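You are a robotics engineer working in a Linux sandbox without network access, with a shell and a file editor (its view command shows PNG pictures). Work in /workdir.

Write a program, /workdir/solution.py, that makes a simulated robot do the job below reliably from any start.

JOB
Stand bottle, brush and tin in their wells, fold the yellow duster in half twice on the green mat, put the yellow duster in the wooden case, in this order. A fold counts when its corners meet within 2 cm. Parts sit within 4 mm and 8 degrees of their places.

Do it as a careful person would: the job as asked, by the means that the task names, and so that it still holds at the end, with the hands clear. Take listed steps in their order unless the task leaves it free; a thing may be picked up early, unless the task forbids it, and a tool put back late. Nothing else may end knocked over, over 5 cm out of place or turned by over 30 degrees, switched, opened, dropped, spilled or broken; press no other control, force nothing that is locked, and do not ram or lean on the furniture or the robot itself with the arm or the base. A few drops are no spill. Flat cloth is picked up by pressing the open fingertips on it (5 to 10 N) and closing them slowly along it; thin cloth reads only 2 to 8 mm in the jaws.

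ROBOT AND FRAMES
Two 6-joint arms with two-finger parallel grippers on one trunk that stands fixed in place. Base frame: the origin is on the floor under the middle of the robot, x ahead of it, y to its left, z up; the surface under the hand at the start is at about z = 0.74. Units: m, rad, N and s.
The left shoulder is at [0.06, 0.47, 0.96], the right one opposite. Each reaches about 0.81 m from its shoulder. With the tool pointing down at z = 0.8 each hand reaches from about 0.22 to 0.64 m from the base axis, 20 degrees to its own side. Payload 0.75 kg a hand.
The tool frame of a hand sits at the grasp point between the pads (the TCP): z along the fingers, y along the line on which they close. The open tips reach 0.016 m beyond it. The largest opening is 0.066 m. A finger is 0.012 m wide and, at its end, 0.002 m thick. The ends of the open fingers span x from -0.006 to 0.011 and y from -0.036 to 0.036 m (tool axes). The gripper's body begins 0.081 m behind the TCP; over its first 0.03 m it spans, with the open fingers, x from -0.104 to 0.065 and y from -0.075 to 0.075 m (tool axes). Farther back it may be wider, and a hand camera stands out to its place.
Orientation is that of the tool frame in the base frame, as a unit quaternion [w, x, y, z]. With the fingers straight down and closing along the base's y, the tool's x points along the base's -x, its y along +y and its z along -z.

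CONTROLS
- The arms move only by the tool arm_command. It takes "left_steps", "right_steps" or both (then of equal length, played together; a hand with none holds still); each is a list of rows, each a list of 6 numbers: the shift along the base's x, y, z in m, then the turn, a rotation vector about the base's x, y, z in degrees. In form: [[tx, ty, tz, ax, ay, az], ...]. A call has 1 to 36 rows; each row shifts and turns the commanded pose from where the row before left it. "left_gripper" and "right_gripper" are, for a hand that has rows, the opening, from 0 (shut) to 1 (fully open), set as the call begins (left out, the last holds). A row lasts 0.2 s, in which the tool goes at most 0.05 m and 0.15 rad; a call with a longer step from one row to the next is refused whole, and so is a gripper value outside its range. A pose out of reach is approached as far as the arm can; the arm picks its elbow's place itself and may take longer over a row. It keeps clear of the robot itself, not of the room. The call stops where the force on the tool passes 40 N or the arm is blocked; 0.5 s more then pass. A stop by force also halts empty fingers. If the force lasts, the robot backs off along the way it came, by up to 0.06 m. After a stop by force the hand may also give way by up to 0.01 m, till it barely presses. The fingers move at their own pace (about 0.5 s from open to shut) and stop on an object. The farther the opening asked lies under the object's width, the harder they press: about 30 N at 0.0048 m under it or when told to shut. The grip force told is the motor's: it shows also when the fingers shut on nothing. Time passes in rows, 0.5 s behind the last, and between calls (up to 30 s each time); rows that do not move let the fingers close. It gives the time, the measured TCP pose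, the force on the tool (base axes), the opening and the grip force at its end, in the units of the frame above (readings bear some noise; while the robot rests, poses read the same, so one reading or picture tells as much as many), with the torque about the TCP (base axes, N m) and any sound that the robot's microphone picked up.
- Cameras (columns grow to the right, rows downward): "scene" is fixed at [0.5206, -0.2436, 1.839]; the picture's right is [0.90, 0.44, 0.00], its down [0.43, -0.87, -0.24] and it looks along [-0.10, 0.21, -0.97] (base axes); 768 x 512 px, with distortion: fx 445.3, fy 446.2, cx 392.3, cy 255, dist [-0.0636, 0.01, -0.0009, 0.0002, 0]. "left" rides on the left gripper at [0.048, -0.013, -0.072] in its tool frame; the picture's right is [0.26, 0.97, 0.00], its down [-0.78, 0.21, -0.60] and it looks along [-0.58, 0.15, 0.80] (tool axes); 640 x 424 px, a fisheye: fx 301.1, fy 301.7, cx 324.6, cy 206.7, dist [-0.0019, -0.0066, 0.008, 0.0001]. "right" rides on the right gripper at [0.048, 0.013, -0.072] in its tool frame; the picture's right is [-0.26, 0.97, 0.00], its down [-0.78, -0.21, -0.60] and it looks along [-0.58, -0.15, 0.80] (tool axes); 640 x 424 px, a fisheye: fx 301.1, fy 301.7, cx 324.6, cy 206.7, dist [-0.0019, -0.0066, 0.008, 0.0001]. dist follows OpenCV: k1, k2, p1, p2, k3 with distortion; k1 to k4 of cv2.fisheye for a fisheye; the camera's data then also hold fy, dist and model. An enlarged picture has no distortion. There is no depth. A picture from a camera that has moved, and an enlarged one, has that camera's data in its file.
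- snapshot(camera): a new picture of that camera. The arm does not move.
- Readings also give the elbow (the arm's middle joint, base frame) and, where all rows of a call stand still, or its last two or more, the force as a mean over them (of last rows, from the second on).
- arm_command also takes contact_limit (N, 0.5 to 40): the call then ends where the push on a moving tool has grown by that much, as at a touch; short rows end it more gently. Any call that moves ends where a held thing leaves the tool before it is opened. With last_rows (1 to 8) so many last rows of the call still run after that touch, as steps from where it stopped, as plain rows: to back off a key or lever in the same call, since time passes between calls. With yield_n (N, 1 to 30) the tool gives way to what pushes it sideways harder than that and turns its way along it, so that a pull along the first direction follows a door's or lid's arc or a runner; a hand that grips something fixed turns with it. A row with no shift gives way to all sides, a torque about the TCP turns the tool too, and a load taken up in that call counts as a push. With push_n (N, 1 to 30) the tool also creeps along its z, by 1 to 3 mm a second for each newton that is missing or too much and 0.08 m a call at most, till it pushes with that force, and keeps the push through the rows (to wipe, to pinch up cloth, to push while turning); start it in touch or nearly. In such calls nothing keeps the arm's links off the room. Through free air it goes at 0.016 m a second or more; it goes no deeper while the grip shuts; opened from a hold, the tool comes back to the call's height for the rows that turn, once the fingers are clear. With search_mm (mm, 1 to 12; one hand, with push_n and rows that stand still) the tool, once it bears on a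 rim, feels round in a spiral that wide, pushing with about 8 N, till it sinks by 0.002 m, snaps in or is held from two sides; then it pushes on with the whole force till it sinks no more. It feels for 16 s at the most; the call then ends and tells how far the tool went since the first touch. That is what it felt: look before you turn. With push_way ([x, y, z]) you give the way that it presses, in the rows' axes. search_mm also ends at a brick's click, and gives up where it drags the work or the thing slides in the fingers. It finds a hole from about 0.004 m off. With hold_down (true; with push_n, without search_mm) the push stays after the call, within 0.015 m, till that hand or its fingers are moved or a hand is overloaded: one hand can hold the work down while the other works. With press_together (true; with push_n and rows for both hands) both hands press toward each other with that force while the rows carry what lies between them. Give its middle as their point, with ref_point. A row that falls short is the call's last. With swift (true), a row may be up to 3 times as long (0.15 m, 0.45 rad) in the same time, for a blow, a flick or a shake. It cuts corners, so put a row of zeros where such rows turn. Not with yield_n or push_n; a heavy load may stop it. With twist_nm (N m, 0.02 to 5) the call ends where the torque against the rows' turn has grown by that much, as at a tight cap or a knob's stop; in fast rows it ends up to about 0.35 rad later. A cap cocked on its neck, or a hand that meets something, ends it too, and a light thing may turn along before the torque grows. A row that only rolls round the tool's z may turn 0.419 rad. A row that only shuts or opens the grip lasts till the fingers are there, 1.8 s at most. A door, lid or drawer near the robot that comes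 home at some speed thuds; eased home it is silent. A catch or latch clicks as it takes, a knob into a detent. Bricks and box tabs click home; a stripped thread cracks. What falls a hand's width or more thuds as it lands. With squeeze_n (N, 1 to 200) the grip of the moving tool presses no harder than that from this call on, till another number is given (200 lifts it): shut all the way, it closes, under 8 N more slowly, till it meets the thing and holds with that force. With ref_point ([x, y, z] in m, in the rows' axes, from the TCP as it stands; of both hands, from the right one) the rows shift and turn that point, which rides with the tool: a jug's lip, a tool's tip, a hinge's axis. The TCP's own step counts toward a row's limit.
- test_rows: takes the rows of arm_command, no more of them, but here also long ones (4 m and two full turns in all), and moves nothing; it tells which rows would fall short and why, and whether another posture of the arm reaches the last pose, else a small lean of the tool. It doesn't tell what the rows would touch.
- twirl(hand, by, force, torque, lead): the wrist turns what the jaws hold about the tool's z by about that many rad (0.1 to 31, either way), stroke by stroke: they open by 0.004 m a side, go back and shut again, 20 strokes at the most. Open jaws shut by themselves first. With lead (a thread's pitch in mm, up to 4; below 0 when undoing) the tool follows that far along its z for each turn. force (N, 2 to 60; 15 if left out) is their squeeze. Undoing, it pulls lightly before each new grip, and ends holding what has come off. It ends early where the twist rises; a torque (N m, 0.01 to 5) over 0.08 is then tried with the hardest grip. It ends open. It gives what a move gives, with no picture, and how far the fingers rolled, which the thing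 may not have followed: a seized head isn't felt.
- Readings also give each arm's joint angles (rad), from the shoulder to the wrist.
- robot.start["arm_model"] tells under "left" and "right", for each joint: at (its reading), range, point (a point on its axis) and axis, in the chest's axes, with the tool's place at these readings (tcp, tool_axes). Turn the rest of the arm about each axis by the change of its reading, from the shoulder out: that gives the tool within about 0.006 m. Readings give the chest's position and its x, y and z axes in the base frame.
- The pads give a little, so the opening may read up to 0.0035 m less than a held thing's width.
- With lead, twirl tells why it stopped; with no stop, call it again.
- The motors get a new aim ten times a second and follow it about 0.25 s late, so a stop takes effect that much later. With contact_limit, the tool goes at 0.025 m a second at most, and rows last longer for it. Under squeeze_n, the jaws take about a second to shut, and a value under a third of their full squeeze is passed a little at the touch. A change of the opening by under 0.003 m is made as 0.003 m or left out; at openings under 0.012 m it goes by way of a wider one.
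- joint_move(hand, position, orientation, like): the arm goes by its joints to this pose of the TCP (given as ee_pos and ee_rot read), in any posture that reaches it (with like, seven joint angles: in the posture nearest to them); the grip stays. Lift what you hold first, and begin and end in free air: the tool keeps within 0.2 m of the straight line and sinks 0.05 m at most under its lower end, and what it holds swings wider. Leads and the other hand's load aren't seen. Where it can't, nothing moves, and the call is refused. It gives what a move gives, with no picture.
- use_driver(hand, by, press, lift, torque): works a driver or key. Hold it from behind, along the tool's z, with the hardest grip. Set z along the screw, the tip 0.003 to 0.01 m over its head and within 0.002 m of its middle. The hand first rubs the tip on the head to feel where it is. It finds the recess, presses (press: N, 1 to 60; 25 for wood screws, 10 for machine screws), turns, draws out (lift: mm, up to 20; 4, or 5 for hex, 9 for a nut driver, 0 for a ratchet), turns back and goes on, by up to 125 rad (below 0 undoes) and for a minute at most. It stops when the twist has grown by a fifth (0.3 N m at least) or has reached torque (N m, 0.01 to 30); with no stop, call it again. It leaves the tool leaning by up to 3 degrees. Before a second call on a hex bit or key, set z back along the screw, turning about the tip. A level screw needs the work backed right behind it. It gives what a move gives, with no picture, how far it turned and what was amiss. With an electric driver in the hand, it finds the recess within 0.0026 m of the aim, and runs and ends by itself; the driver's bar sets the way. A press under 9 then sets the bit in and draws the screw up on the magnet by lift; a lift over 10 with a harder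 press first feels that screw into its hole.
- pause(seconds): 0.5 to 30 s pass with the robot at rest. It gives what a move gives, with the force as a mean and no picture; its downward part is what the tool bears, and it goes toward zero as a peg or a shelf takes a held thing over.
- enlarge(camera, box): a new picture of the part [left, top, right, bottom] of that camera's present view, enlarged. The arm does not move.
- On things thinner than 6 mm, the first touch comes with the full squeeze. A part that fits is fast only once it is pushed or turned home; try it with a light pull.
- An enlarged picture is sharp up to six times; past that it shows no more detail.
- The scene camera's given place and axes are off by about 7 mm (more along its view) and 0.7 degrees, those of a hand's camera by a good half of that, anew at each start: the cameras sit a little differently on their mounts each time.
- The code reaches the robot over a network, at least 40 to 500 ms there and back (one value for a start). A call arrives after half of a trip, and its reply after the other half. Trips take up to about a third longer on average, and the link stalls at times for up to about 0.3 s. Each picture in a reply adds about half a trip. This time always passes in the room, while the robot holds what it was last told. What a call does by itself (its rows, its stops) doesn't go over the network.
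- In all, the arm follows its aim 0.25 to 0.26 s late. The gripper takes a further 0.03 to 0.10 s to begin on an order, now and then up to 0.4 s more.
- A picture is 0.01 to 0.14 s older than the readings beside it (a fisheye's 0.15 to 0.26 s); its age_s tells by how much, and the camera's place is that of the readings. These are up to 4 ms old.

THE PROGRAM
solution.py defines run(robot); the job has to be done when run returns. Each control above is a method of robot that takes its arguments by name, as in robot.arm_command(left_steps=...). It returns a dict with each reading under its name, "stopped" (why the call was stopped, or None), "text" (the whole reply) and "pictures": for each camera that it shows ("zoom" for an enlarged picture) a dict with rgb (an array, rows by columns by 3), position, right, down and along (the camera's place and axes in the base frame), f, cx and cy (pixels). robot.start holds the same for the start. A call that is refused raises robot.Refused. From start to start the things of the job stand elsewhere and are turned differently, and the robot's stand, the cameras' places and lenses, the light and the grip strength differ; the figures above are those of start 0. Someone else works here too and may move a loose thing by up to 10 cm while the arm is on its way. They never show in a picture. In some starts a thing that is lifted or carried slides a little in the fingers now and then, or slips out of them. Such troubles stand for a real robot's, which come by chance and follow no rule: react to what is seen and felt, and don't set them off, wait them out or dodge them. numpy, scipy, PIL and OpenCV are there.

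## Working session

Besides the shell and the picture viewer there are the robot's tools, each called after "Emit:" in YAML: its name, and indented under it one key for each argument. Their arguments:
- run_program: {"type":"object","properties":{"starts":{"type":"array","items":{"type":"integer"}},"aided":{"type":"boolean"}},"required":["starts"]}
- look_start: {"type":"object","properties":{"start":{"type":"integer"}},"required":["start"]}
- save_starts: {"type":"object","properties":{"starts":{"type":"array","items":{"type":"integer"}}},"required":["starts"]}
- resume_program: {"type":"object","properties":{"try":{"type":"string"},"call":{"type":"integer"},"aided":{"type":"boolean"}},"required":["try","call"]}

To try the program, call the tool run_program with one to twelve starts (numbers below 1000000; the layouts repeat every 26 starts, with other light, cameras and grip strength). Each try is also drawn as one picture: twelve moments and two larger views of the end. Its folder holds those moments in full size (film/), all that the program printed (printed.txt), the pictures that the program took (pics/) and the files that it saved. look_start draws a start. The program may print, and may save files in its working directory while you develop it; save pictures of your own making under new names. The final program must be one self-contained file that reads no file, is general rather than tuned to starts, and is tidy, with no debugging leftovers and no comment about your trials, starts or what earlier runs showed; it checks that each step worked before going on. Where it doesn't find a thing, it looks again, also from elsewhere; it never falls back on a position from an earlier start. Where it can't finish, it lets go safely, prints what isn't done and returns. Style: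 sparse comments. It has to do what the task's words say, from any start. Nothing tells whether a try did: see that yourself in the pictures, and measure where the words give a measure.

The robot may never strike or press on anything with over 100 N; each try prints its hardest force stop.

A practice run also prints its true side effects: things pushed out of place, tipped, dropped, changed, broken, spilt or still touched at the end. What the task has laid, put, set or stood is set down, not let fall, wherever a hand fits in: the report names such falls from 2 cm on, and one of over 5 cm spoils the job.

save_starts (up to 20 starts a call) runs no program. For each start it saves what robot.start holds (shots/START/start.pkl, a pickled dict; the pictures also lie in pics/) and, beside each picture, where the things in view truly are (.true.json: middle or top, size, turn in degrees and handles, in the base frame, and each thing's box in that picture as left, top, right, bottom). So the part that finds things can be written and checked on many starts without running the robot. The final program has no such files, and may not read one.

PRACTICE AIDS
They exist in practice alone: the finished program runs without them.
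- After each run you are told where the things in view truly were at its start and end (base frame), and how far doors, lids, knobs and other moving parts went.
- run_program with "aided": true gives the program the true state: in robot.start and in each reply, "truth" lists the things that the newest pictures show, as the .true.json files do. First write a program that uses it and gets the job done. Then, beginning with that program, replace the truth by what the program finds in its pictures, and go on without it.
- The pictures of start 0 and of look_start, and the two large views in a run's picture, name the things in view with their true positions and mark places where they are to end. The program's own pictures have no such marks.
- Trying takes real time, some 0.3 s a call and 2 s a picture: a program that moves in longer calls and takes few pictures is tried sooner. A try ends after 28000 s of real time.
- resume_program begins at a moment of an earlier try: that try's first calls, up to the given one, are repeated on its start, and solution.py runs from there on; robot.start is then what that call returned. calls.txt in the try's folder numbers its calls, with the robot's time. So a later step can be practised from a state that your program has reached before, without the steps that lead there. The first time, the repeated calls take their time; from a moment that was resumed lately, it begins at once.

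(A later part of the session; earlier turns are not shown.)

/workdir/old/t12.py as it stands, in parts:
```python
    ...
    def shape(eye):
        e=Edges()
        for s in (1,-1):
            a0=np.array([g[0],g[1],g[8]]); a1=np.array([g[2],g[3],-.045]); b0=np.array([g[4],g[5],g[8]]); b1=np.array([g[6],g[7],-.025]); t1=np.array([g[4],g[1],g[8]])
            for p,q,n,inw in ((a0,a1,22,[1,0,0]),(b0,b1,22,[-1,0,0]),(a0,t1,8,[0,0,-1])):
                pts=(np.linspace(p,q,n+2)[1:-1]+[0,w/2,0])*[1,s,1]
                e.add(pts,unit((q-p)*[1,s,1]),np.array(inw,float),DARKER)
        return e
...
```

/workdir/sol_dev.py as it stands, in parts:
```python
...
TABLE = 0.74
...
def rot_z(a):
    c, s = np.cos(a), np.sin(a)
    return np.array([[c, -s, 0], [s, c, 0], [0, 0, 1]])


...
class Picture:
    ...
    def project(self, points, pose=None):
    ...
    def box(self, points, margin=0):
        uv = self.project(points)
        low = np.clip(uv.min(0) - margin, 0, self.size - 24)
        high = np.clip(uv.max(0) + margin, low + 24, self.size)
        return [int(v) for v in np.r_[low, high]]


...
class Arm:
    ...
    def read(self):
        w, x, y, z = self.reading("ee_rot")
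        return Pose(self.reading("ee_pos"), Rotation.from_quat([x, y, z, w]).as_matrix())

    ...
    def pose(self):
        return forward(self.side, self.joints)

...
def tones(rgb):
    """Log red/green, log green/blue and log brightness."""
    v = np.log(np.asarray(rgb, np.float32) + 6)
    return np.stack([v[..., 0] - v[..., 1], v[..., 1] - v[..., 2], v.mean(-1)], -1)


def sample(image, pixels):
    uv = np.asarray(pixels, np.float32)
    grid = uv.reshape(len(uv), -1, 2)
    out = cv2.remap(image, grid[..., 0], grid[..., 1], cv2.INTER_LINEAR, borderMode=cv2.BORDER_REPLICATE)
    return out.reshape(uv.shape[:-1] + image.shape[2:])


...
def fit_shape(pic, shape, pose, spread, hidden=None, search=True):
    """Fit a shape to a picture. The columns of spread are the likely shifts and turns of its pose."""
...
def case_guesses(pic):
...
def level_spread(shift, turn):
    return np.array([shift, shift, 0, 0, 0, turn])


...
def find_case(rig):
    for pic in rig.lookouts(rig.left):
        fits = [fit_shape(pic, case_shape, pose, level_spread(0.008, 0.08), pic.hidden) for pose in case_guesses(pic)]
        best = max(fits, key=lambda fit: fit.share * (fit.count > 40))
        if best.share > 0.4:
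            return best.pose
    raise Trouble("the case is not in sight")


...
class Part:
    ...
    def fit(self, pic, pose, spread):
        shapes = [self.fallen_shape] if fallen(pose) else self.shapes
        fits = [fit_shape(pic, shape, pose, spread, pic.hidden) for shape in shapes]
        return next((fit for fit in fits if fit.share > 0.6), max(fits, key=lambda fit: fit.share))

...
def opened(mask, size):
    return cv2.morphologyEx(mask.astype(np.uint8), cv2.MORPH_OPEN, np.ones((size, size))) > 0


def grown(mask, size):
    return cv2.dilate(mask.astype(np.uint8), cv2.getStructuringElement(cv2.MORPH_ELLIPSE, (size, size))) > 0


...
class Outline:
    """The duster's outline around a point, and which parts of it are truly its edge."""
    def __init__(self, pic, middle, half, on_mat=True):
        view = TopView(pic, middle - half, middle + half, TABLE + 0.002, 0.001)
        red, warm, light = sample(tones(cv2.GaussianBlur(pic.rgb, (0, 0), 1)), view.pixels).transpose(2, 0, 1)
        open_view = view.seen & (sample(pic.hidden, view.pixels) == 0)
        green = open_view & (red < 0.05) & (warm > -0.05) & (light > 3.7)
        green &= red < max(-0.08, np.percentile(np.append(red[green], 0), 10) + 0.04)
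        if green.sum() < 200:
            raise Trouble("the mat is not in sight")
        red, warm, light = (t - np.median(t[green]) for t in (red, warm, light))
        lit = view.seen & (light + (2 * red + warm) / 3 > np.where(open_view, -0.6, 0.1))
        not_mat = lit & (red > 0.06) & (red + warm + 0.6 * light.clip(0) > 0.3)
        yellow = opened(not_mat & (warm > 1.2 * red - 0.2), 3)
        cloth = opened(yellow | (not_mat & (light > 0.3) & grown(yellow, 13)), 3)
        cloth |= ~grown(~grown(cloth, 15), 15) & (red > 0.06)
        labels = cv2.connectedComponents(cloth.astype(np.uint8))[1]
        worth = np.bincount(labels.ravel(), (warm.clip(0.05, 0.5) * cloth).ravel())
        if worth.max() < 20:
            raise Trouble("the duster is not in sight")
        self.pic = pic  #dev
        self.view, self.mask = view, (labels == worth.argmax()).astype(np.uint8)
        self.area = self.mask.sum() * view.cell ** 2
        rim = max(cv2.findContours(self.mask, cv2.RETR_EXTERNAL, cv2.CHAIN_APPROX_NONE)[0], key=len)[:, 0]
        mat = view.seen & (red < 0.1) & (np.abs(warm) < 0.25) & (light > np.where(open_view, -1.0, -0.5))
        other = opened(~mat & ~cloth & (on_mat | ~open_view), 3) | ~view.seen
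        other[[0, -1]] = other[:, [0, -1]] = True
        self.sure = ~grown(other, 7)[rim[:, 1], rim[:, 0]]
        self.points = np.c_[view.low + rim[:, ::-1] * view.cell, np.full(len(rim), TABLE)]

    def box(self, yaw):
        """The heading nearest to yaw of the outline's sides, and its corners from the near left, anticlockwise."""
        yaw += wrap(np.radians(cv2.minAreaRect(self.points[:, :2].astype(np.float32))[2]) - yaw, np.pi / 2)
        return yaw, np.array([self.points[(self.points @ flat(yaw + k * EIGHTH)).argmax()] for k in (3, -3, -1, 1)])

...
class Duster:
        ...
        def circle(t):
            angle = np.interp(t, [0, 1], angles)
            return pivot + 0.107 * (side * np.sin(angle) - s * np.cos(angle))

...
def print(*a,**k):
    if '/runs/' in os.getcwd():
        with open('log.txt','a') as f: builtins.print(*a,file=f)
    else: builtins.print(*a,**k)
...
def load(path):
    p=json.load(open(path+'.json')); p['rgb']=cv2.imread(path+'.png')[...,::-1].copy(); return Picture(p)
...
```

```bash
cd /workdir && grep -n "case is not in sight" -B22 solution.py | sed -n 24,90p; grep -n "def overview" -A14 solution.py; D=$(ls -d */*152*331* *152*/*331* 2>/dev/null | head -1); echo $D; cat > t331.py <<'E'
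import sys,glob
exec(open('sol_dev.py').read().split('_run=run')[0])
d=sys.argv[1]
f=sorted(glob.glob(d+'/pics/*scene.png'))[:2]
print(f)
for g in (1,None):
    pic=load(f[-1][:-4])
    p=np.percentile(pic.rgb,95)
    if g is None: pic.rgb=(pic.rgb*(170/p)).clip(0,255).astype(np.uint8)
    fits=[fit_shape(pic, case_shape, pose, level_spread(0.008, 0.08), pic.hidden) for pose in case_guesses(pic)]
    print(g,p,[(np.round(x.pose.p,3).tolist(),round(x.share,2),x.count) for x in fits])
E
timeout 25 python3 t331.py $D; grep -rh "case" $D/printed.txt | head -5
```

```text
--
1761-        self.rig.travel({self.arm: self.arm.reach(case @ [0.02, 0, 0.19], tool_axes(case.yaw, -0.2))},
1762-                        grips={self.arm: FULL_OPEN}, rest=1)
1763-        return self.arm.look()
1764-
1765-    def see_case(self, guess=None):
1766-        """Find the case again: from above, or with the hand's camera."""
1767-        rig, guess = self.rig, guess or self.case
1768-        for attempt in range(4):
1769-            if attempt % 2:
1770-                pic = self.look_into(guess)
1771-            else:
1772-                guess = find_case(rig) if attempt else guess
1773-                rig.park()
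1774-                pic = rig.look(guess @ corners_of([0, 0, 0.015], [0.17, 0.145, 0.015]))
1775-            for turn in (0, 0.25, -0.25):
1776-                near = guess.nudged(np.r_[0, 0, 0, 0, 0, turn])
1777-                for _ in range(3):
1778-                    fit = self.fit_case(pic, near, np.hstack([np.diag(level_spread(0.012, 0.1)),
1779-                                                              sway(pic, near, 0.002, 0.004) * (attempt % 2)]))
1780-                    if fit.share > 0.45 and fit.count > 80:
1781-                        return self.set_case(fit.pose)
1782-                    near = Pose(at_height(fit.pose.p, TABLE), rot_z(fit.pose.yaw))
1783:        raise Trouble("the case is not in sight")
1312:    def overview(self, middle, half):
1313-        self.rig.park()
1314-        return Outline(self.rig.look(corners_of(middle, [half, half, 0])), middle, half)
1315-
1316-    def find(self):
1317-        """The heading and the corners of the open duster."""
1318-        for i, pic in enumerate(self.rig.lookouts(self.rig.right)):
1319-            try:
1320-                outline = Outline(pic, np.array([0.55, -0.15, TABLE]), 0.45)
1321-                outline = outline if i else self.overview(outline.points.mean(0), 0.24)
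1322-            except Trouble:
1323-                continue
1324-            yaw, corners = outline.box(0)
1325-            sides = norm(corners - np.roll(corners, 1, 0))
1326-            if sides.min() > 0.2 and outline.area > 0.85 * sides[0] * sides[1]:
runs/152_start331
['runs/152_start331/pics/000_scene.png', 'runs/152_start331/pics/002_scene.png']
1 63.0 [([0.28, 0.314, 0.74], np.float64(0.12), 96), ([0.28, 0.314, 0.74], np.float64(0.12), 96), ([0.275, 0.336, 0.74], np.float64(0.04), 31), ([0.276, 0.314, 0.74], np.float64(0.12), 96)]
None 63.0 [([0.512, 0.352, 0.74], np.float64(0.03), 26), ([0.523, 0.33, 0.74], np.float64(0.02), 21), ([0.489, 0.351, 0.74], np.float64(0.03), 27), ([0.479, 0.311, 0.74], np.float64(0.11), 94)]
Stopped: the case is not in sight. Not done: stand the bottle in its well; stand the brush in its well; stand the tin in its well; fold the duster twice; put the duster in the case; bring the case back to its place.
```

```bash
cd /workdir && grep -n "def case_guesses" -A26 solution.py; grep -n "find_case(" -B6 -A22 solution.py | sed -n 30,100p; cat runs/152_start331/calls.txt | cut -c1-110 | head -40; ls runs/152_start331/pics | grep png | tr '\n' ' '; echo; ls runs/152_start325/pics | grep png | tail -22 | tr '\n' ' '
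```

```text
793:def case_guesses(pic):
794-    view = TopView(pic, [0.1, -0.5], [0.9, 0.75], TABLE + INSERT_TOP, 0.004)
795-    red, warm, _ = tones(cv2.GaussianBlur(view.rgb, (0, 0), 0.7)).transpose(2, 0, 1)
796-    green = np.clip((0.1 - red) / 0.12, 0, 1)
797-    wood = np.clip((red + warm - 0.42) / 0.2, 0, 1) * np.clip((red - 0.15) / 0.1, 0, 1)
798-    foam = (1 - green) * np.clip((0.62 - red - warm) / 0.15, 0, 1)
799-    x, y = np.mgrid[-46:47, -46:47] * view.cell
800-    found = []
801-    for yaw in np.radians(np.arange(0, 360, 10)):
802-        u, v = x * np.cos(yaw) + y * np.sin(yaw), y * np.cos(yaw) - x * np.sin(yaw)
803-        out = np.maximum(np.abs(u) - CASE_HALF[0], np.abs(v) - CASE_HALF[1])
804-        holes = (np.abs(u - WELL_X) < 0.019) & (np.abs(v) < 0.092)
805-        zones = [(1 - wood, (out > 0.005) & (out < 0.02)), (wood, (out < -0.008) & (u < INSERT_X - 0.006)),
806-                 (foam, (out < -WALL) & (u > INSERT_X) & ~holes)]
807-        score = sum(cv2.filter2D(m * view.seen, -1, (z / z.sum()).astype(np.float32), borderType=0) for m, z in zones)
808-        _, best, _, at = cv2.minMaxLoc(score)
809-        found.append((best, Pose(at_height(view.point(*at), TABLE), rot_z(yaw))))
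810-    return [pose for _, pose in sorted(found, key=lambda f: -f[0])[:4]]
811-
812-
813-def level_spread(shift, turn):
814-    return np.array([shift, shift, 0, 0, 0, turn])
815-
816-
817-def finger_shape(eye):
818-    edges = Edges()
819-    lines = [([5.9, 28.1, 3], [-11.5, 32.9, -45], 22, [1, 0, 0]), ([14, 30.7, 3], [19.7, 42.7, -25], 22, [-1, 0, 0]),
--
1766-        """Find the case again: from above, or with the hand's camera."""
1767-        rig, guess = self.rig, guess or self.case
1768-        for attempt in range(4):
1769-            if attempt % 2:
1770-                pic = self.look_into(guess)
1771-            else:
1772:                guess = find_case(rig) if attempt else guess
1773-                rig.park()
1774-                pic = rig.look(guess @ corners_of([0, 0, 0.015], [0.17, 0.145, 0.015]))
1775-            for turn in (0, 0.25, -0.25):
1776-                near = guess.nudged(np.r_[0, 0, 0, 0, 0, turn])
1777-                for _ in range(3):
1778-                    fit = self.fit_case(pic, near, np.hstack([np.diag(level_spread(0.012, 0.1)),
1779-                                                              sway(pic, near, 0.002, 0.004) * (attempt % 2)]))
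1780-                    if fit.share > 0.45 and fit.count > 80:
1781-                        return self.set_case(fit.pose)
1782-                    near = Pose(at_height(fit.pose.p, TABLE), rot_z(fit.pose.yaw))
1783-        raise Trouble("the case is not in sight")
1784-
1785-    def floor(self, point):
1786-        return TABLE + FLOOR * (Solid(self.case, CASE_HALF, 1).distance(point) <= 0)
1787-
1788-    def locate(self, parts, upset=False, near=None):
1789-        """Find loose parts. Those that may be upset are sought lying, too, and inside the case."""
1790-        rig = self.rig
1791-        for part in parts:
1792-            part.pose = None
1793-        for pic in rig.lookouts(self.arm, near):
1794-            low, high = (np.maximum(pic.tool.p - 0.2, AREA[0]), np.minimum(pic.tool.p + 0.25, AREA[1])) if pic.tool else AREA
--
2168-
2169-PARKING = Pose([0.4, 0.52, TABLE])
2170-
2171-
2172-def job(rig, todo):
2173-    """Does the steps, and strikes each from the list when it is done."""
2174:    bench = Bench(rig, Survey(rig, find_case(rig)).run())
2175-    bench.see_case()
2176-    home = bench.case
2177-    bench.locate(bench.parts)
2178-    bench.bring(bench.working_place(), 0.02)
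2179-    for part in bench.parts:
2180-        bench.handle(part)
2181-        todo.pop(0)
2182-
2183-    bench.bring(PARKING, 0.02)
2184-    duster = Duster(rig)
2185-    edge, inward = duster.fold()
2186-    todo.pop(0)
2187-    duster.stow(edge, inward, bench.case)
2188-    cloth = duster_in(bench.case, bench.look_into(bench.case))
2189-    if cloth is not None:
2190-        middle, size, degrees = cv2.minAreaRect(np.float32(cloth[:, :2]))
2191-        bench.cloth = Solid(Pose([*middle, 0], rot_z(np.radians(degrees))), np.array(size) / 2 - 0.003, 0.02)
2192-
2193-    bench.bring(home, 0.015)
2194-    todo.pop()
2195-    rig.park()
2196-    if duster_in(bench.case, rig.look(bench.case @ corners_of([0, 0, 0.015], [0.2, 0.17, 0.015]))) is None:
1 4.3 s arm_command
2 4.5 s snapshot
3 9.7 s arm_command
4 9.9 s snapshot
5 13.2 s arm_command
6 13.4 s snapshot
7 16.8 s arm_command
8 17.0 s snapshot
9 18.3 s enlarge
10 19.7 s arm_command
11 22.7 s arm_command
12 22.9 s snapshot
13 25.5 s arm_command
14 25.7 s snapshot
15 28.3 s arm_command
16 28.5 s snapshot
17 30.9 s arm_command
18 31.1 s snapshot
19 33.5 s arm_command
20 33.8 s snapshot
21 38.5 s arm_command
22 38.7 s snapshot
23 40.9 s arm_command
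24 41.1 s snapshot
25 43.5 s arm_command
26 43.7 s snapshot
27 45.7 s arm_command
28 45.9 s snapshot
29 48.5 s arm_command
30 48.8 s snapshot
31 51.4 s arm_command
32 51.6 s snapshot
33 53.5 s arm_command
34 53.7 s snapshot
35 56.2 s arm_command
36 56.4 s snapshot
37 61.2 s arm_command
38 62.1 s arm_command
39 62.3 s enlarge
40 70.1 s arm_command
000_left.png 000_right.png 000_scene.png 002_scene.png 005_left.png 007_left.png 010_left.png 011_zoom.png 015_left.png 017_left.png 020_left.png 022_left.png 025_left.png 027_left.png 030_left.png 032_left.png 035_left.png 037_left.png 040_left.png 042_left.png 045_left.png 049_zoom.png 052_left.png 055_scene.png 057_left.png 060_left.png 062_left.png 065_zoom.png 068_left.png 
174_left.png 178_left.png 183_left.png 195_zoom.png 197_scene.png 199_zoom.png 201_right.png 203_left.png 206_left.png 207_right.png 221_right.png 223_left.png 224_right.png 234_zoom.png 239_scene.png 241_zoom.png 243_right.png 245_right.png 247_right.png 249_right.png 251_right.png 254_right.png 
```

```bash
cd /workdir && cat > t2.py <<'E'
import sys,glob
exec(open('sol_dev.py').read().split('_run=run')[0])
from PIL import Image
pic=load('runs/152_start331/pics/002_scene')
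a=(pic.rgb*(200/63.)).clip(0,255).astype(np.uint8)
ims=[cv2.resize(a,(768,512))]
for n in ('234_zoom','241_zoom'):
    pic=load('runs/152_start325/pics/'+n)
    c=np.array(pic.pose.p)+pic.pose.R@np.r_[(pic.size/2-pic.middle)/pic.focal,1]*1.0
    d=c-pic.pose.p; mid=pic.pose.p+d*(TABLE-pic.pose.p[2])/d[2]
    try:
        o=Outline(pic,mid,0.22); yaw,cs=o.box(0)
        print(n,mid,np.ptp(o.points@rot_z(yaw),axis=0),o.area)
        im=pic.rgb.copy()
        for p in pic.project(o.points).astype(int): cv2.circle(im,tuple(map(int,p)),1,(255,0,0),-1)
    except Trouble as t:
        print(n,t); im=pic.rgb
    ims.append(cv2.resize(im,(600,512)))
    h,w=pic.rgb.shape[:2]; print(pic.rgb[h//2,::w//12].tolist())
Image.fromarray(np.hstack(ims)).save('m2.png')
E
timeout 25 python3 t2.py
```

```text
234_zoom [0.472 0.065 0.74 ] [0.175 0.127 0.   ] 0.008094
[[201, 134, 82], [224, 152, 97], [160, 172, 118], [155, 170, 115], [255, 239, 105], [253, 252, 126], [255, 255, 152], [255, 253, 154], [252, 253, 157], [205, 218, 154], [203, 219, 155], [217, 182, 154]]
241_zoom [0.548 0.103 0.74 ] [0.167 0.127 0.   ] 0.008277999999999999
[[125, 83, 50], [169, 109, 64], [213, 143, 89], [247, 171, 109], [160, 172, 117], [175, 182, 126], [254, 251, 114], [255, 255, 147], [254, 254, 146], [255, 254, 149], [202, 216, 152], [194, 210, 148]]
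```

View /workdir/m2.png

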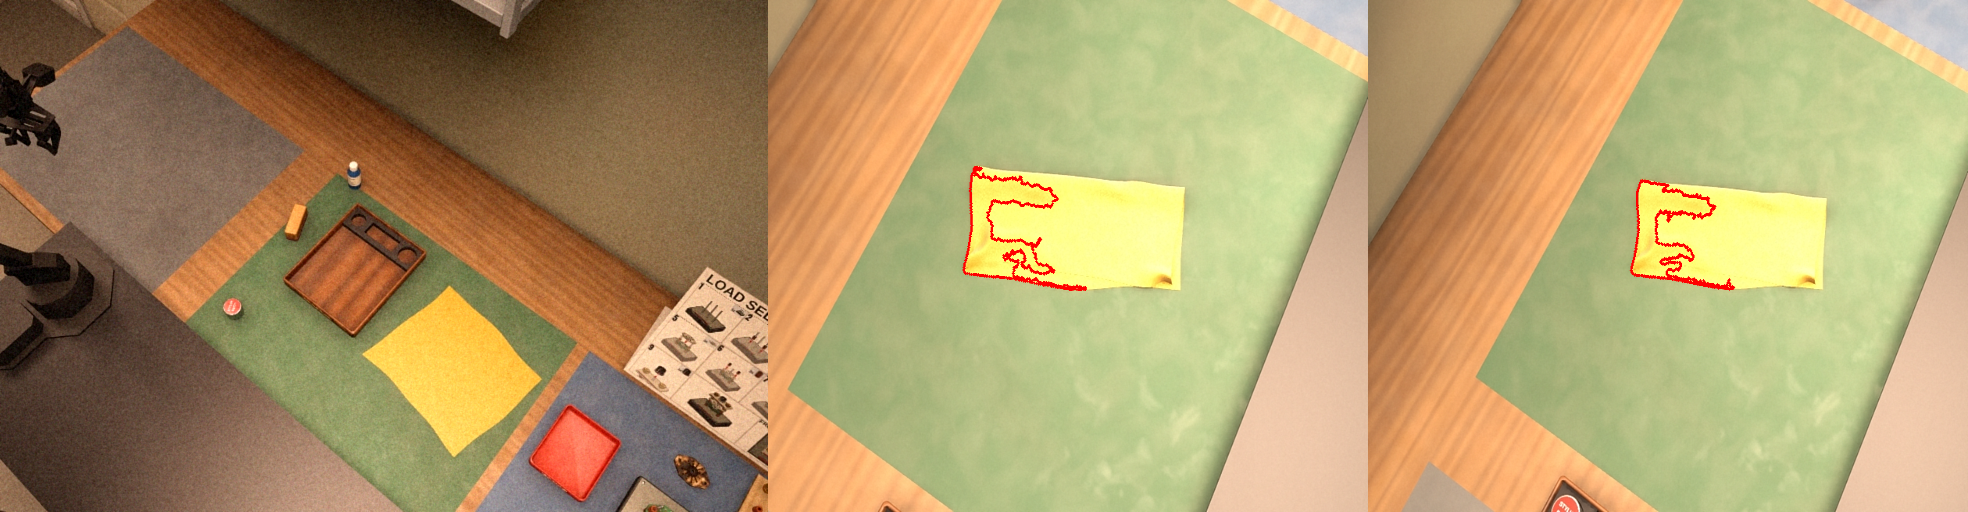

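```bash
cd /workdir && cat > patch9.py <<'E'
import sys
def patch(s):
    def rep(a,b):
        nonlocal s
        assert s.count(a)==1,(a,s.count(a)); s=s.replace(a,b)
    rep("def case_guesses(pic):","def case_guesses(pic, cast):")
    rep("""    red, warm, _ = tones(cv2.GaussianBlur(view.rgb, (0, 0), 0.7)).transpose(2, 0, 1)
    green = np.clip((0.1 - red) / 0.12, 0, 1)
    wood""","""    red, warm, _ = tones(cv2.GaussianBlur(view.rgb, (0, 0), 0.7)).transpose(2, 0, 1) - cast
    green = np.clip((0.1 - red) / 0.12, 0, 1)
    wood""")
    rep("""        fits = [fit_shape(pic, case_shape, pose, level_spread(0.008, 0.08), pic.hidden) for pose in case_guesses(pic)]
        best = max(fits, key=lambda fit: fit.share * (fit.count > 40))
        if best.share > 0.4:
            return best.pose
""","""        for cast in (0, 0.1, 0.2):
            fits = [fit_shape(pic, case_shape, pose, level_spread(0.008, 0.08), pic.hidden) for pose in case_guesses(pic, cast)]
            best = max(fits, key=lambda fit: fit.share * (fit.count > 40))
            if best.share > 0.4 and best.count > 40:
                return best.pose
""")
    rep("""        red, warm, light = sample(tones(cv2.GaussianBlur(pic.rgb, (0, 0), 1)), view.pixels).transpose(2, 0, 1)
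        open_view = view.seen & (sample(pic.hidden, view.pixels) == 0)
        green = open_view & (red < 0.05)""","""        red, warm, light = sample(tones(cv2.GaussianBlur(pic.rgb, (0, 0), 1)), view.pixels).transpose(2, 0, 1)
        open_view = view.seen & (sample(pic.hidden, view.pixels) == 0)
        glare = open_view & (view.rgb[..., :2].min(-1) > 240) & (view.rgb[..., 2] < 190)
        green = open_view & ~glare & (red < 0.05)""")
    rep("yellow = opened(not_mat & (warm > 1.2 * red - 0.2), 3)","yellow = opened(not_mat & (warm > 1.2 * red - 0.2) | glare, 3)")
    rep("""cloth |= ~grown(~grown(cloth, 15), 15) & (red > 0.06)""","""cloth |= ~grown(~grown(cloth, 15), 15) & (red > 0.06)""")
    rep("mat = view.seen & (red < 0.1) & (np.abs(warm) < 0.25)","mat = view.seen & (red < 0.1) & (np.abs(warm) < 0.25)")
    return s
open('sol_dev2.py','w').write(patch(open('sol_dev.py').read()))
open('cand.py','w').write(patch(open('final_152.py').read()))
E
python3 patch9.py && grep -n "case_guesses(" cand.py; sed -i 's/sol_dev.py/sol_dev2.py/' t2.py && cat >> t2.py <<'E'
for n in ('002_scene','000_scene'):
  pic=load('runs/152_start331/pics/'+n)
  for cast in (0.1,0.2,0.3):
    fits=[fit_shape(pic, case_shape, pose, level_spread(0.008, 0.08), pic.hidden) for pose in case_guesses(pic,cast)]
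    print(n,cast,[(np.round(x.pose.p[:2],3).tolist(),round(x.pose.yaw,2),round(float(x.share),2),x.count) for x in fits])
E
timeout 40 python3 t2.py
```

```text
793:def case_guesses(pic, cast):
931:            fits = [fit_shape(pic, case_shape, pose, level_spread(0.008, 0.08), pic.hidden) for pose in case_guesses(pic, cast)]
234_zoom [0.472 0.065 0.74 ] [0.297 0.133 0.   ] 0.036786
[[201, 134, 82], [224, 152, 97], [160, 172, 118], [155, 170, 115], [255, 239, 105], [253, 252, 126], [255, 255, 152], [255, 253, 154], [252, 253, 157], [205, 218, 154], [203, 219, 155], [217, 182, 154]]
241_zoom [0.548 0.103 0.74 ] [0.297 0.134 0.   ] 0.036827
[[125, 83, 50], [169, 109, 64], [213, 143, 89], [247, 171, 109], [160, 172, 117], [175, 182, 126], [254, 251, 114], [255, 255, 147], [254, 254, 146], [255, 254, 149], [202, 216, 152], [194, 210, 148]]
002_scene 0.1 [([0.515, 0.062], np.float64(-0.01), 0.81, 709), ([0.27, 0.345], np.float64(2.09), 0.03, 27), ([0.28, 0.314], np.float64(1.56), 0.12, 96), ([0.276, 0.337], np.float64(1.88), 0.03, 29)]
002_scene 0.2 [([0.515, 0.062], np.float64(-0.01), 0.81, 708), ([0.515, 0.062], np.float64(-0.01), 0.81, 701), ([0.515, 0.062], np.float64(-0.01), 0.81, 709), ([0.515, 0.062], np.float64(-0.01), 0.81, 704)]
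002_scene 0.3 [([0.49, 0.031], np.float64(1.56), 0.28, 241), ([0.468, 0.018], np.float64(1.3), 0.12, 106), ([0.47, -0.024], np.float64(1.32), 0.12, 106), ([0.491, -0.006], np.float64(1.57), 0.15, 129)]
000_scene 0.1 [([0.515, 0.063], np.float64(-0.01), 0.8, 692), ([0.475, 0.033], np.float64(-1.59), 0.25, 172), ([0.266, 0.314], np.float64(1.56), 0.15, 115), ([0.485, 0.035], np.float64(-1.45), 0.18, 125)]
000_scene 0.2 [([0.515, 0.063], np.float64(-0.01), 0.8, 697), ([0.515, 0.063], np.float64(-0.01), 0.79, 688), ([0.515, 0.062], np.float64(-0.01), 0.78, 676), ([0.515, 0.063], np.float64(-0.01), 0.8, 692)]
000_scene 0.3 [([0.49, 0.032], np.float64(1.56), 0.27, 233), ([0.466, 0.02], np.float64(1.26), 0.13, 108), ([0.515, 0.063], np.float64(-0.01), 0.79, 690), ([0.612, 0.056], np.float64(-0.01), 0.18, 159)]
```

```bash
cd /workdir && sed -i 's/min(-1) > 240) & (view.rgb\[..., 2\] < 190)/min(-1) > 243) \& (view.rgb[..., 2] < 175)/' patch9.py && python3 patch9.py && grep -n "glare = " cand.py && sed -i '/^for n in (.002_scene/,$d' t2.py && timeout 20 python3 t2.py | grep zoom && python3 -c "import ast;ast.parse(open('cand.py').read())" && cp cand.py solution.py && diff final_152.py solution.py | head -40
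```

```text
1179:        glare = open_view & (view.rgb[..., :2].min(-1) > 243) & (view.rgb[..., 2] < 175)
234_zoom [0.472 0.065 0.74 ] [0.297 0.133 0.   ] 0.03648
241_zoom [0.548 0.103 0.74 ] [0.297 0.134 0.   ] 0.036566999999999995
793c793
< def case_guesses(pic):
---
> def case_guesses(pic, cast):
795c795
<     red, warm, _ = tones(cv2.GaussianBlur(view.rgb, (0, 0), 0.7)).transpose(2, 0, 1)
---
>     red, warm, _ = tones(cv2.GaussianBlur(view.rgb, (0, 0), 0.7)).transpose(2, 0, 1) - cast
930,933c930,934
<         fits = [fit_shape(pic, case_shape, pose, level_spread(0.008, 0.08), pic.hidden) for pose in case_guesses(pic)]
<         best = max(fits, key=lambda fit: fit.share * (fit.count > 40))
<         if best.share > 0.4:
<             return best.pose
---
>         for cast in (0, 0.1, 0.2):
>             fits = [fit_shape(pic, case_shape, pose, level_spread(0.008, 0.08), pic.hidden) for pose in case_guesses(pic, cast)]
>             best = max(fits, key=lambda fit: fit.share * (fit.count > 40))
>             if best.share > 0.4 and best.count > 40:
>                 return best.pose
1178c1179,1180
<         green = open_view & (red < 0.05) & (warm > -0.05) & (light > 3.7)
---
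>         glare = open_view & (view.rgb[..., :2].min(-1) > 243) & (view.rgb[..., 2] < 175)
>         green = open_view & ~glare & (red < 0.05) & (warm > -0.05) & (light > 3.7)
1185c1187
<         yellow = opened(not_mat & (warm > 1.2 * red - 0.2), 3)
---
>         yellow = opened(not_mat & (warm > 1.2 * red - 0.2) | glare, 3)
```

Emit:
run_program:
  starts: [336,337,338,339,340,341]

```text
start 336: the program ran to its end; ended at 720 s after 422 calls; force stops 1, the hardest at 40 N; side effects: none; picture: runs/153_start336/film.png
truly, at the start (base frame, m): fluid bottle middle [0.459, 0.168, 0.782], turned -23.0 degrees; record brush middle [0.287, 0.098, 0.759], turned 39.0 degrees; putty tin middle [0.569, 0.225, 0.757], turned 11.0 degrees; yellow duster middle [0.531, -0.314, 0.74], its own corners [[0.424, -0.145, 0.741], [0.379, -0.431, 0.741], [0.629, -0.476, 0.741], [0.674, -0.19, 0.743]], 100% lying open; green mat top [0.435, -0.13, 0.74], turned 90.0 degrees; wooden case top [0.496, 0.01, 0.745], turned -90.0 degrees; wooden case middle [0.525, 0.01, 0.755], turned -90.0 degrees
truly, at the end (base frame, m): fluid bottle middle [0.624, 0.086, 0.787], turned 53.0 degrees; record brush middle [0.622, 0.014, 0.764], turned 91.0 degrees; putty tin middle [0.623, -0.061, 0.762], turned -2.0 degrees; yellow duster middle [0.499, 0.003, 0.749], its own corners [[0.564, -0.074, 0.756], [0.548, -0.069, 0.752], [0.548, -0.061, 0.752], [0.558, -0.065, 0.746]], 28% lying open; green mat top [0.435, -0.13, 0.74], turned 90.0 degrees; wooden case top [0.496, 0.01, 0.745], turned -89.0 degrees; switch spacer middle [0.475, -0.768, 0.807], turned -90.0 degrees; switch spacer middle [0.475, -0.768, 0.783], turned -90.0 degrees; green wafer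 middle [0.475, -0.8, 0.795], turned -90.0 degrees; switch spacer middle [0.475, -0.832, 0.807], turned -90.0 degrees; scrap tray middle [0.49, -0.6, 0.752], turned -90.0 degrees; selector base middle [0.475, -0.8, 0.8], turned -90.0 degrees
Stopped: the duster's layers would not slide together. Not done: make the folded duster's corners meet within 2 cm.

start 337: the program ran to its end; ended at 615 s after 313 calls; force stops 1, the hardest at 40 N; side effects: none; picture: runs/153_start337/film.png
truly, at the start (base frame, m): fluid bottle middle [0.533, 0.261, 0.782], turned -79.0 degrees; record brush middle [0.616, 0.282, 0.759], turned -165.0 degrees; putty tin middle [0.344, 0.197, 0.757], turned 70.0 degrees; yellow duster middle [0.529, -0.255, 0.74], its own corners [[0.381, -0.123, 0.741], [0.416, -0.41, 0.741], [0.668, -0.384, 0.741], [0.633, -0.097, 0.743]], 100% lying open; green mat top [0.435, -0.03, 0.74], turned 90.0 degrees; wooden case top [0.496, 0.11, 0.745], turned -90.0 degrees; wooden case middle [0.525, 0.11, 0.755], turned -90.0 degrees
truly, at the end (base frame, m): fluid bottle middle [0.626, 0.192, 0.787], turned -90.0 degrees; record brush middle [0.629, 0.122, 0.764], turned 91.0 degrees; putty tin middle [0.628, 0.047, 0.762], turned 74.0 degrees; yellow duster middle [0.497, 0.111, 0.749], its own corners [[0.544, 0.026, 0.747], [0.537, 0.031, 0.752], [0.536, 0.033, 0.753], [0.537, 0.035, 0.746]], 26% lying open; green mat top [0.435, -0.03, 0.74], turned 90.0 degrees; wooden case top [0.501, 0.116, 0.745], turned -89.0 degrees; switch spacer middle [0.475, -0.668, 0.807], turned -90.0 degrees; switch spacer middle [0.475, -0.732, 0.807], turned -90.0 degrees; green wafer middle [0.475, -0.7, 0.795], turned -90.0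 degrees; switch spacer middle [0.475, -0.668, 0.783], turned -90.0 degrees; selector base middle [0.475, -0.7, 0.8], turned -90.0 degrees; new wafer middle [0.45, -0.895, 0.765], turned -90.0 degrees; scrap tray middle [0.49, -0.5, 0.752], turned -90.0 degrees

start 338: the program ran to its end; ended at 490 s after 306 calls; force stops 3, the hardest at 40 N; side effects: none; picture: runs/153_start338/film.png
truly, at the start (base frame, m): fluid bottle middle [0.514, 0.292, 0.782], turned -84.0 degrees; record brush middle [0.303, 0.301, 0.759], turned 68.0 degrees; putty tin middle [0.591, 0.306, 0.757], turned -131.0 degrees; yellow duster middle [0.525, -0.204, 0.74], its own corners [[0.407, -0.043, 0.741], [0.382, -0.331, 0.741], [0.634, -0.359, 0.741], [0.659, -0.071, 0.743]], 100% lying open; green mat top [0.435, -0.03, 0.74], turned 90.0 degrees; wooden case top [0.496, 0.11, 0.745], turned -90.0 degrees; wooden case middle [0.525, 0.11, 0.755], turned -90.0 degrees
truly, at the end (base frame, m): fluid bottle middle [0.629, 0.186, 0.787], turned -113.0 degrees; record brush middle [0.632, 0.115, 0.764], turned 91.0 degrees; putty tin middle [0.633, 0.041, 0.762], turned -160.0 degrees; yellow duster middle [0.494, 0.107, 0.749], its own corners [[0.539, 0.027, 0.746], [0.549, 0.028, 0.758], [0.536, 0.03, 0.754], [0.53, 0.034, 0.746]], 27% lying open; green mat top [0.435, -0.03, 0.74], turned 90.0 degrees; wooden case top [0.504, 0.11, 0.745], turned -89.0 degrees; switch spacer middle [0.475, -0.668, 0.807], turned -90.0 degrees; switch spacer middle [0.475, -0.732, 0.807], turned -90.0 degrees; green wafer middle [0.475, -0.7, 0.795], turned -90.0 degrees; switch spacer middle [0.475, -0.668, 0.783], turned -90.0 degrees; selector base middle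 [0.475, -0.7, 0.8], turned -90.0 degrees; scrap tray middle [0.49, -0.5, 0.752], turned -90.0 degrees; new wafer middle [0.45, -0.895, 0.765], turned -90.0 degrees

start 339: the program ran to its end; ended at 409 s after 255 calls; force stops 2, the hardest at 40 N; side effects: none; picture: runs/153_start339/film.png
truly, at the start (base frame, m): fluid bottle middle [0.634, 0.312, 0.782], turned -109.0 degrees; record brush middle [0.308, 0.303, 0.759], turned 137.0 degrees; putty tin middle [0.46, 0.299, 0.757], turned -156.0 degrees; yellow duster middle [0.522, -0.233, 0.74], its own corners [[0.376, -0.098, 0.741], [0.406, -0.385, 0.741], [0.658, -0.365, 0.741], [0.629, -0.078, 0.743]], 100% lying open; green mat top [0.435, -0.03, 0.74], turned 90.0 degrees; wooden case top [0.496, 0.11, 0.745], turned -90.0 degrees; wooden case middle [0.525, 0.11, 0.755], turned -90.0 degrees
truly, at the end (base frame, m): fluid bottle middle [0.631, 0.193, 0.787], turned -137.0 degrees; record brush middle [0.631, 0.121, 0.764], turned 91.0 degrees; putty tin middle [0.632, 0.049, 0.762], turned -169.0 degrees; yellow duster middle [0.49, 0.118, 0.75], its own corners [[0.541, 0.044, 0.752], [0.538, 0.045, 0.754], [0.537, 0.048, 0.755], [0.541, 0.042, 0.746]], 26% lying open; green mat top [0.435, -0.03, 0.74], turned 90.0 degrees; wooden case top [0.504, 0.117, 0.745], turned -89.0 degrees; switch spacer middle [0.475, -0.668, 0.807], turned -90.0 degrees; switch spacer middle [0.475, -0.732, 0.807], turned -90.0 degrees; green wafer middle [0.475, -0.7, 0.795], turned -90.0 degrees; switch spacer middle [0.475, -0.668, 0.783], turned -90.0 degrees; selector base middle [0.475, -0.7, 0.8], turned -90.0 degrees; scrap tray middle [0.49, -0.5, 0.752], turned -90.0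 degrees; new wafer middle [0.45, -0.895, 0.765], turned -90.0 degrees

start 340: the program ran to its end; ended at 455 s after 277 calls; force stops 1, the hardest at 40 N; side effects: none; picture: runs/153_start340/film.png
truly, at the start (base frame, m): fluid bottle middle [0.62, 0.411, 0.782], turned -1.0 degrees; record brush middle [0.516, 0.405, 0.759], turned -2.0 degrees; putty tin middle [0.314, 0.382, 0.757], turned -145.0 degrees; yellow duster middle [0.555, -0.097, 0.74], its own corners [[0.384, 0.004, 0.741], [0.474, -0.271, 0.741], [0.717, -0.196, 0.741], [0.627, 0.078, 0.743]], 100% lying open; green mat top [0.435, 0.07, 0.74], turned 90.0 degrees; wooden case top [0.496, 0.21, 0.745], turned -90.0 degrees; wooden case middle [0.525, 0.21, 0.755], turned -90.0 degrees
truly, at the end (base frame, m): fluid bottle middle [0.627, 0.291, 0.787], turned 45.0 degrees; record brush middle [0.629, 0.219, 0.764], turned -88.0 degrees; putty tin middle [0.633, 0.145, 0.762], turned -174.0 degrees; yellow duster middle [0.49, 0.225, 0.75], its own corners [[0.545, 0.153, 0.749], [0.546, 0.153, 0.759], [0.539, 0.157, 0.756], [0.54, 0.152, 0.746]], 25% lying open; green mat top [0.435, 0.07, 0.74], turned 90.0 degrees; wooden case top [0.502, 0.214, 0.745], turned -88.0 degrees; switch spacer middle [0.475, -0.632, 0.807], turned -90.0 degrees; green wafer middle [0.475, -0.6, 0.795], turned -90.0 degrees; selector base middle [0.475, -0.6, 0.8], turned -90.0 degrees; new wafer middle [0.45, -0.795, 0.765], turned -90.0 degrees; scale plate middle [0.545, -0.795, 0.764], turned -90.0 degrees; parking board middle [0.55, -0.795, 0.751], turned -90.0 degrees; scrap tray middle [0.49, -0.4, 0.752], turned -90.0 degrees; burnt wafer middle [0.61, -0.61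, 0.743], turned -98.0 degrees

start 341: the program ran to its end; ended at 456 s after 279 calls; force stops 2, the hardest at 40 N; side effects: none; picture: runs/153_start341/film.png
truly, at the start (base frame, m): fluid bottle middle [0.598, 0.371, 0.782], turned 158.0 degrees; record brush middle [0.685, 0.352, 0.759], turned 141.0 degrees; putty tin middle [0.308, 0.308, 0.757], turned 151.0 degrees; yellow duster middle [0.498, -0.174, 0.74], its own corners [[0.372, -0.02, 0.741], [0.362, -0.309, 0.741], [0.616, -0.323, 0.741], [0.625, -0.034, 0.743]], 100% lying open; green mat top [0.435, 0.02, 0.74], turned 90.0 degrees; wooden case top [0.496, 0.16, 0.745], turned -90.0 degrees; wooden case middle [0.525, 0.16, 0.755], turned -90.0 degrees
truly, at the end (base frame, m): fluid bottle middle [0.625, 0.235, 0.787], turned -141.0 degrees; record brush middle [0.628, 0.166, 0.764], turned 93.0 degrees; putty tin middle [0.631, 0.09, 0.762], turned -42.0 degrees; yellow duster middle [0.499, 0.16, 0.75], its own corners [[0.556, 0.079, 0.749], [0.55, 0.096, 0.752], [0.548, 0.091, 0.751], [0.558, 0.089, 0.746]], 27% lying open; green mat top [0.435, 0.02, 0.74], turned 90.0 degrees; wooden case top [0.5, 0.158, 0.745], turned -88.0 degrees; switch spacer middle [0.475, -0.682, 0.807], turned -90.0 degrees; switch spacer middle [0.475, -0.618, 0.807], turned -90.0 degrees; green wafer middle [0.475, -0.65, 0.795], turned -90.0 degrees; switch spacer middle [0.475, -0.618, 0.783], turned -90.0 degrees; selector base middle [0.475, -0.65, 0.8], turned -90.0 degrees; new wafer middle [0.45, -0.845, 0.765], turned -90.0 degrees; scrap tray middle [0.49, -0.45, 0.752], turned -90.0 degrees; scale plate middle [0.545, -0.845, 0.764], turned -90.0 degrees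; parking board middle [0.55, -0.845, 0.751], turned -90.0 degrees
```

```bash
cd /workdir && cmp cand.py solution.py && echo same && python3 -c "
import numpy as np
from scipy.spatial.distance import pdist
C={336:[[0.564,-0.074,0.756],[0.548,-0.069,0.752],[0.548,-0.061,0.752],[0.558,-0.065,0.746]],337:[[0.544,0.026,0.747],[0.537,0.031,0.752],[0.536,0.033,0.753],[0.537,0.035,0.746]],338:[[0.539,0.027,0.746],[0.549,0.028,0.758],[0.536,0.03,0.754],[0.53,0.034,0.746]],339:[[0.541,0.044,0.752],[0.538,0.045,0.754],[0.537,0.048,0.755],[0.541,0.042,0.746]],340:[[0.545,0.153,0.749],[0.546,0.153,0.759],[0.539,0.157,0.756],[0.54,0.152,0.746]],341:[[0.556,0.079,0.749],[0.55,0.096,0.752],[0.548,0.091,0.751],[0.558,0.089,0.746]]}
for k,c in C.items(): c=np.array(c)*1e3; print(k,round(pdist(c[:,:2]).max(),1),round(pdist(c).max(),1))
"; cat runs/153_start3*/printed.txt
```

```text
same
336 20.6 21.0
337 11.4 12.2
338 19.9 23.3
339 7.2 11.5
340 8.1 14.4
341 18.0 18.3
Stopped: the duster's layers would not slide together. Not done: make the folded duster's corners meet within 2 cm.
```

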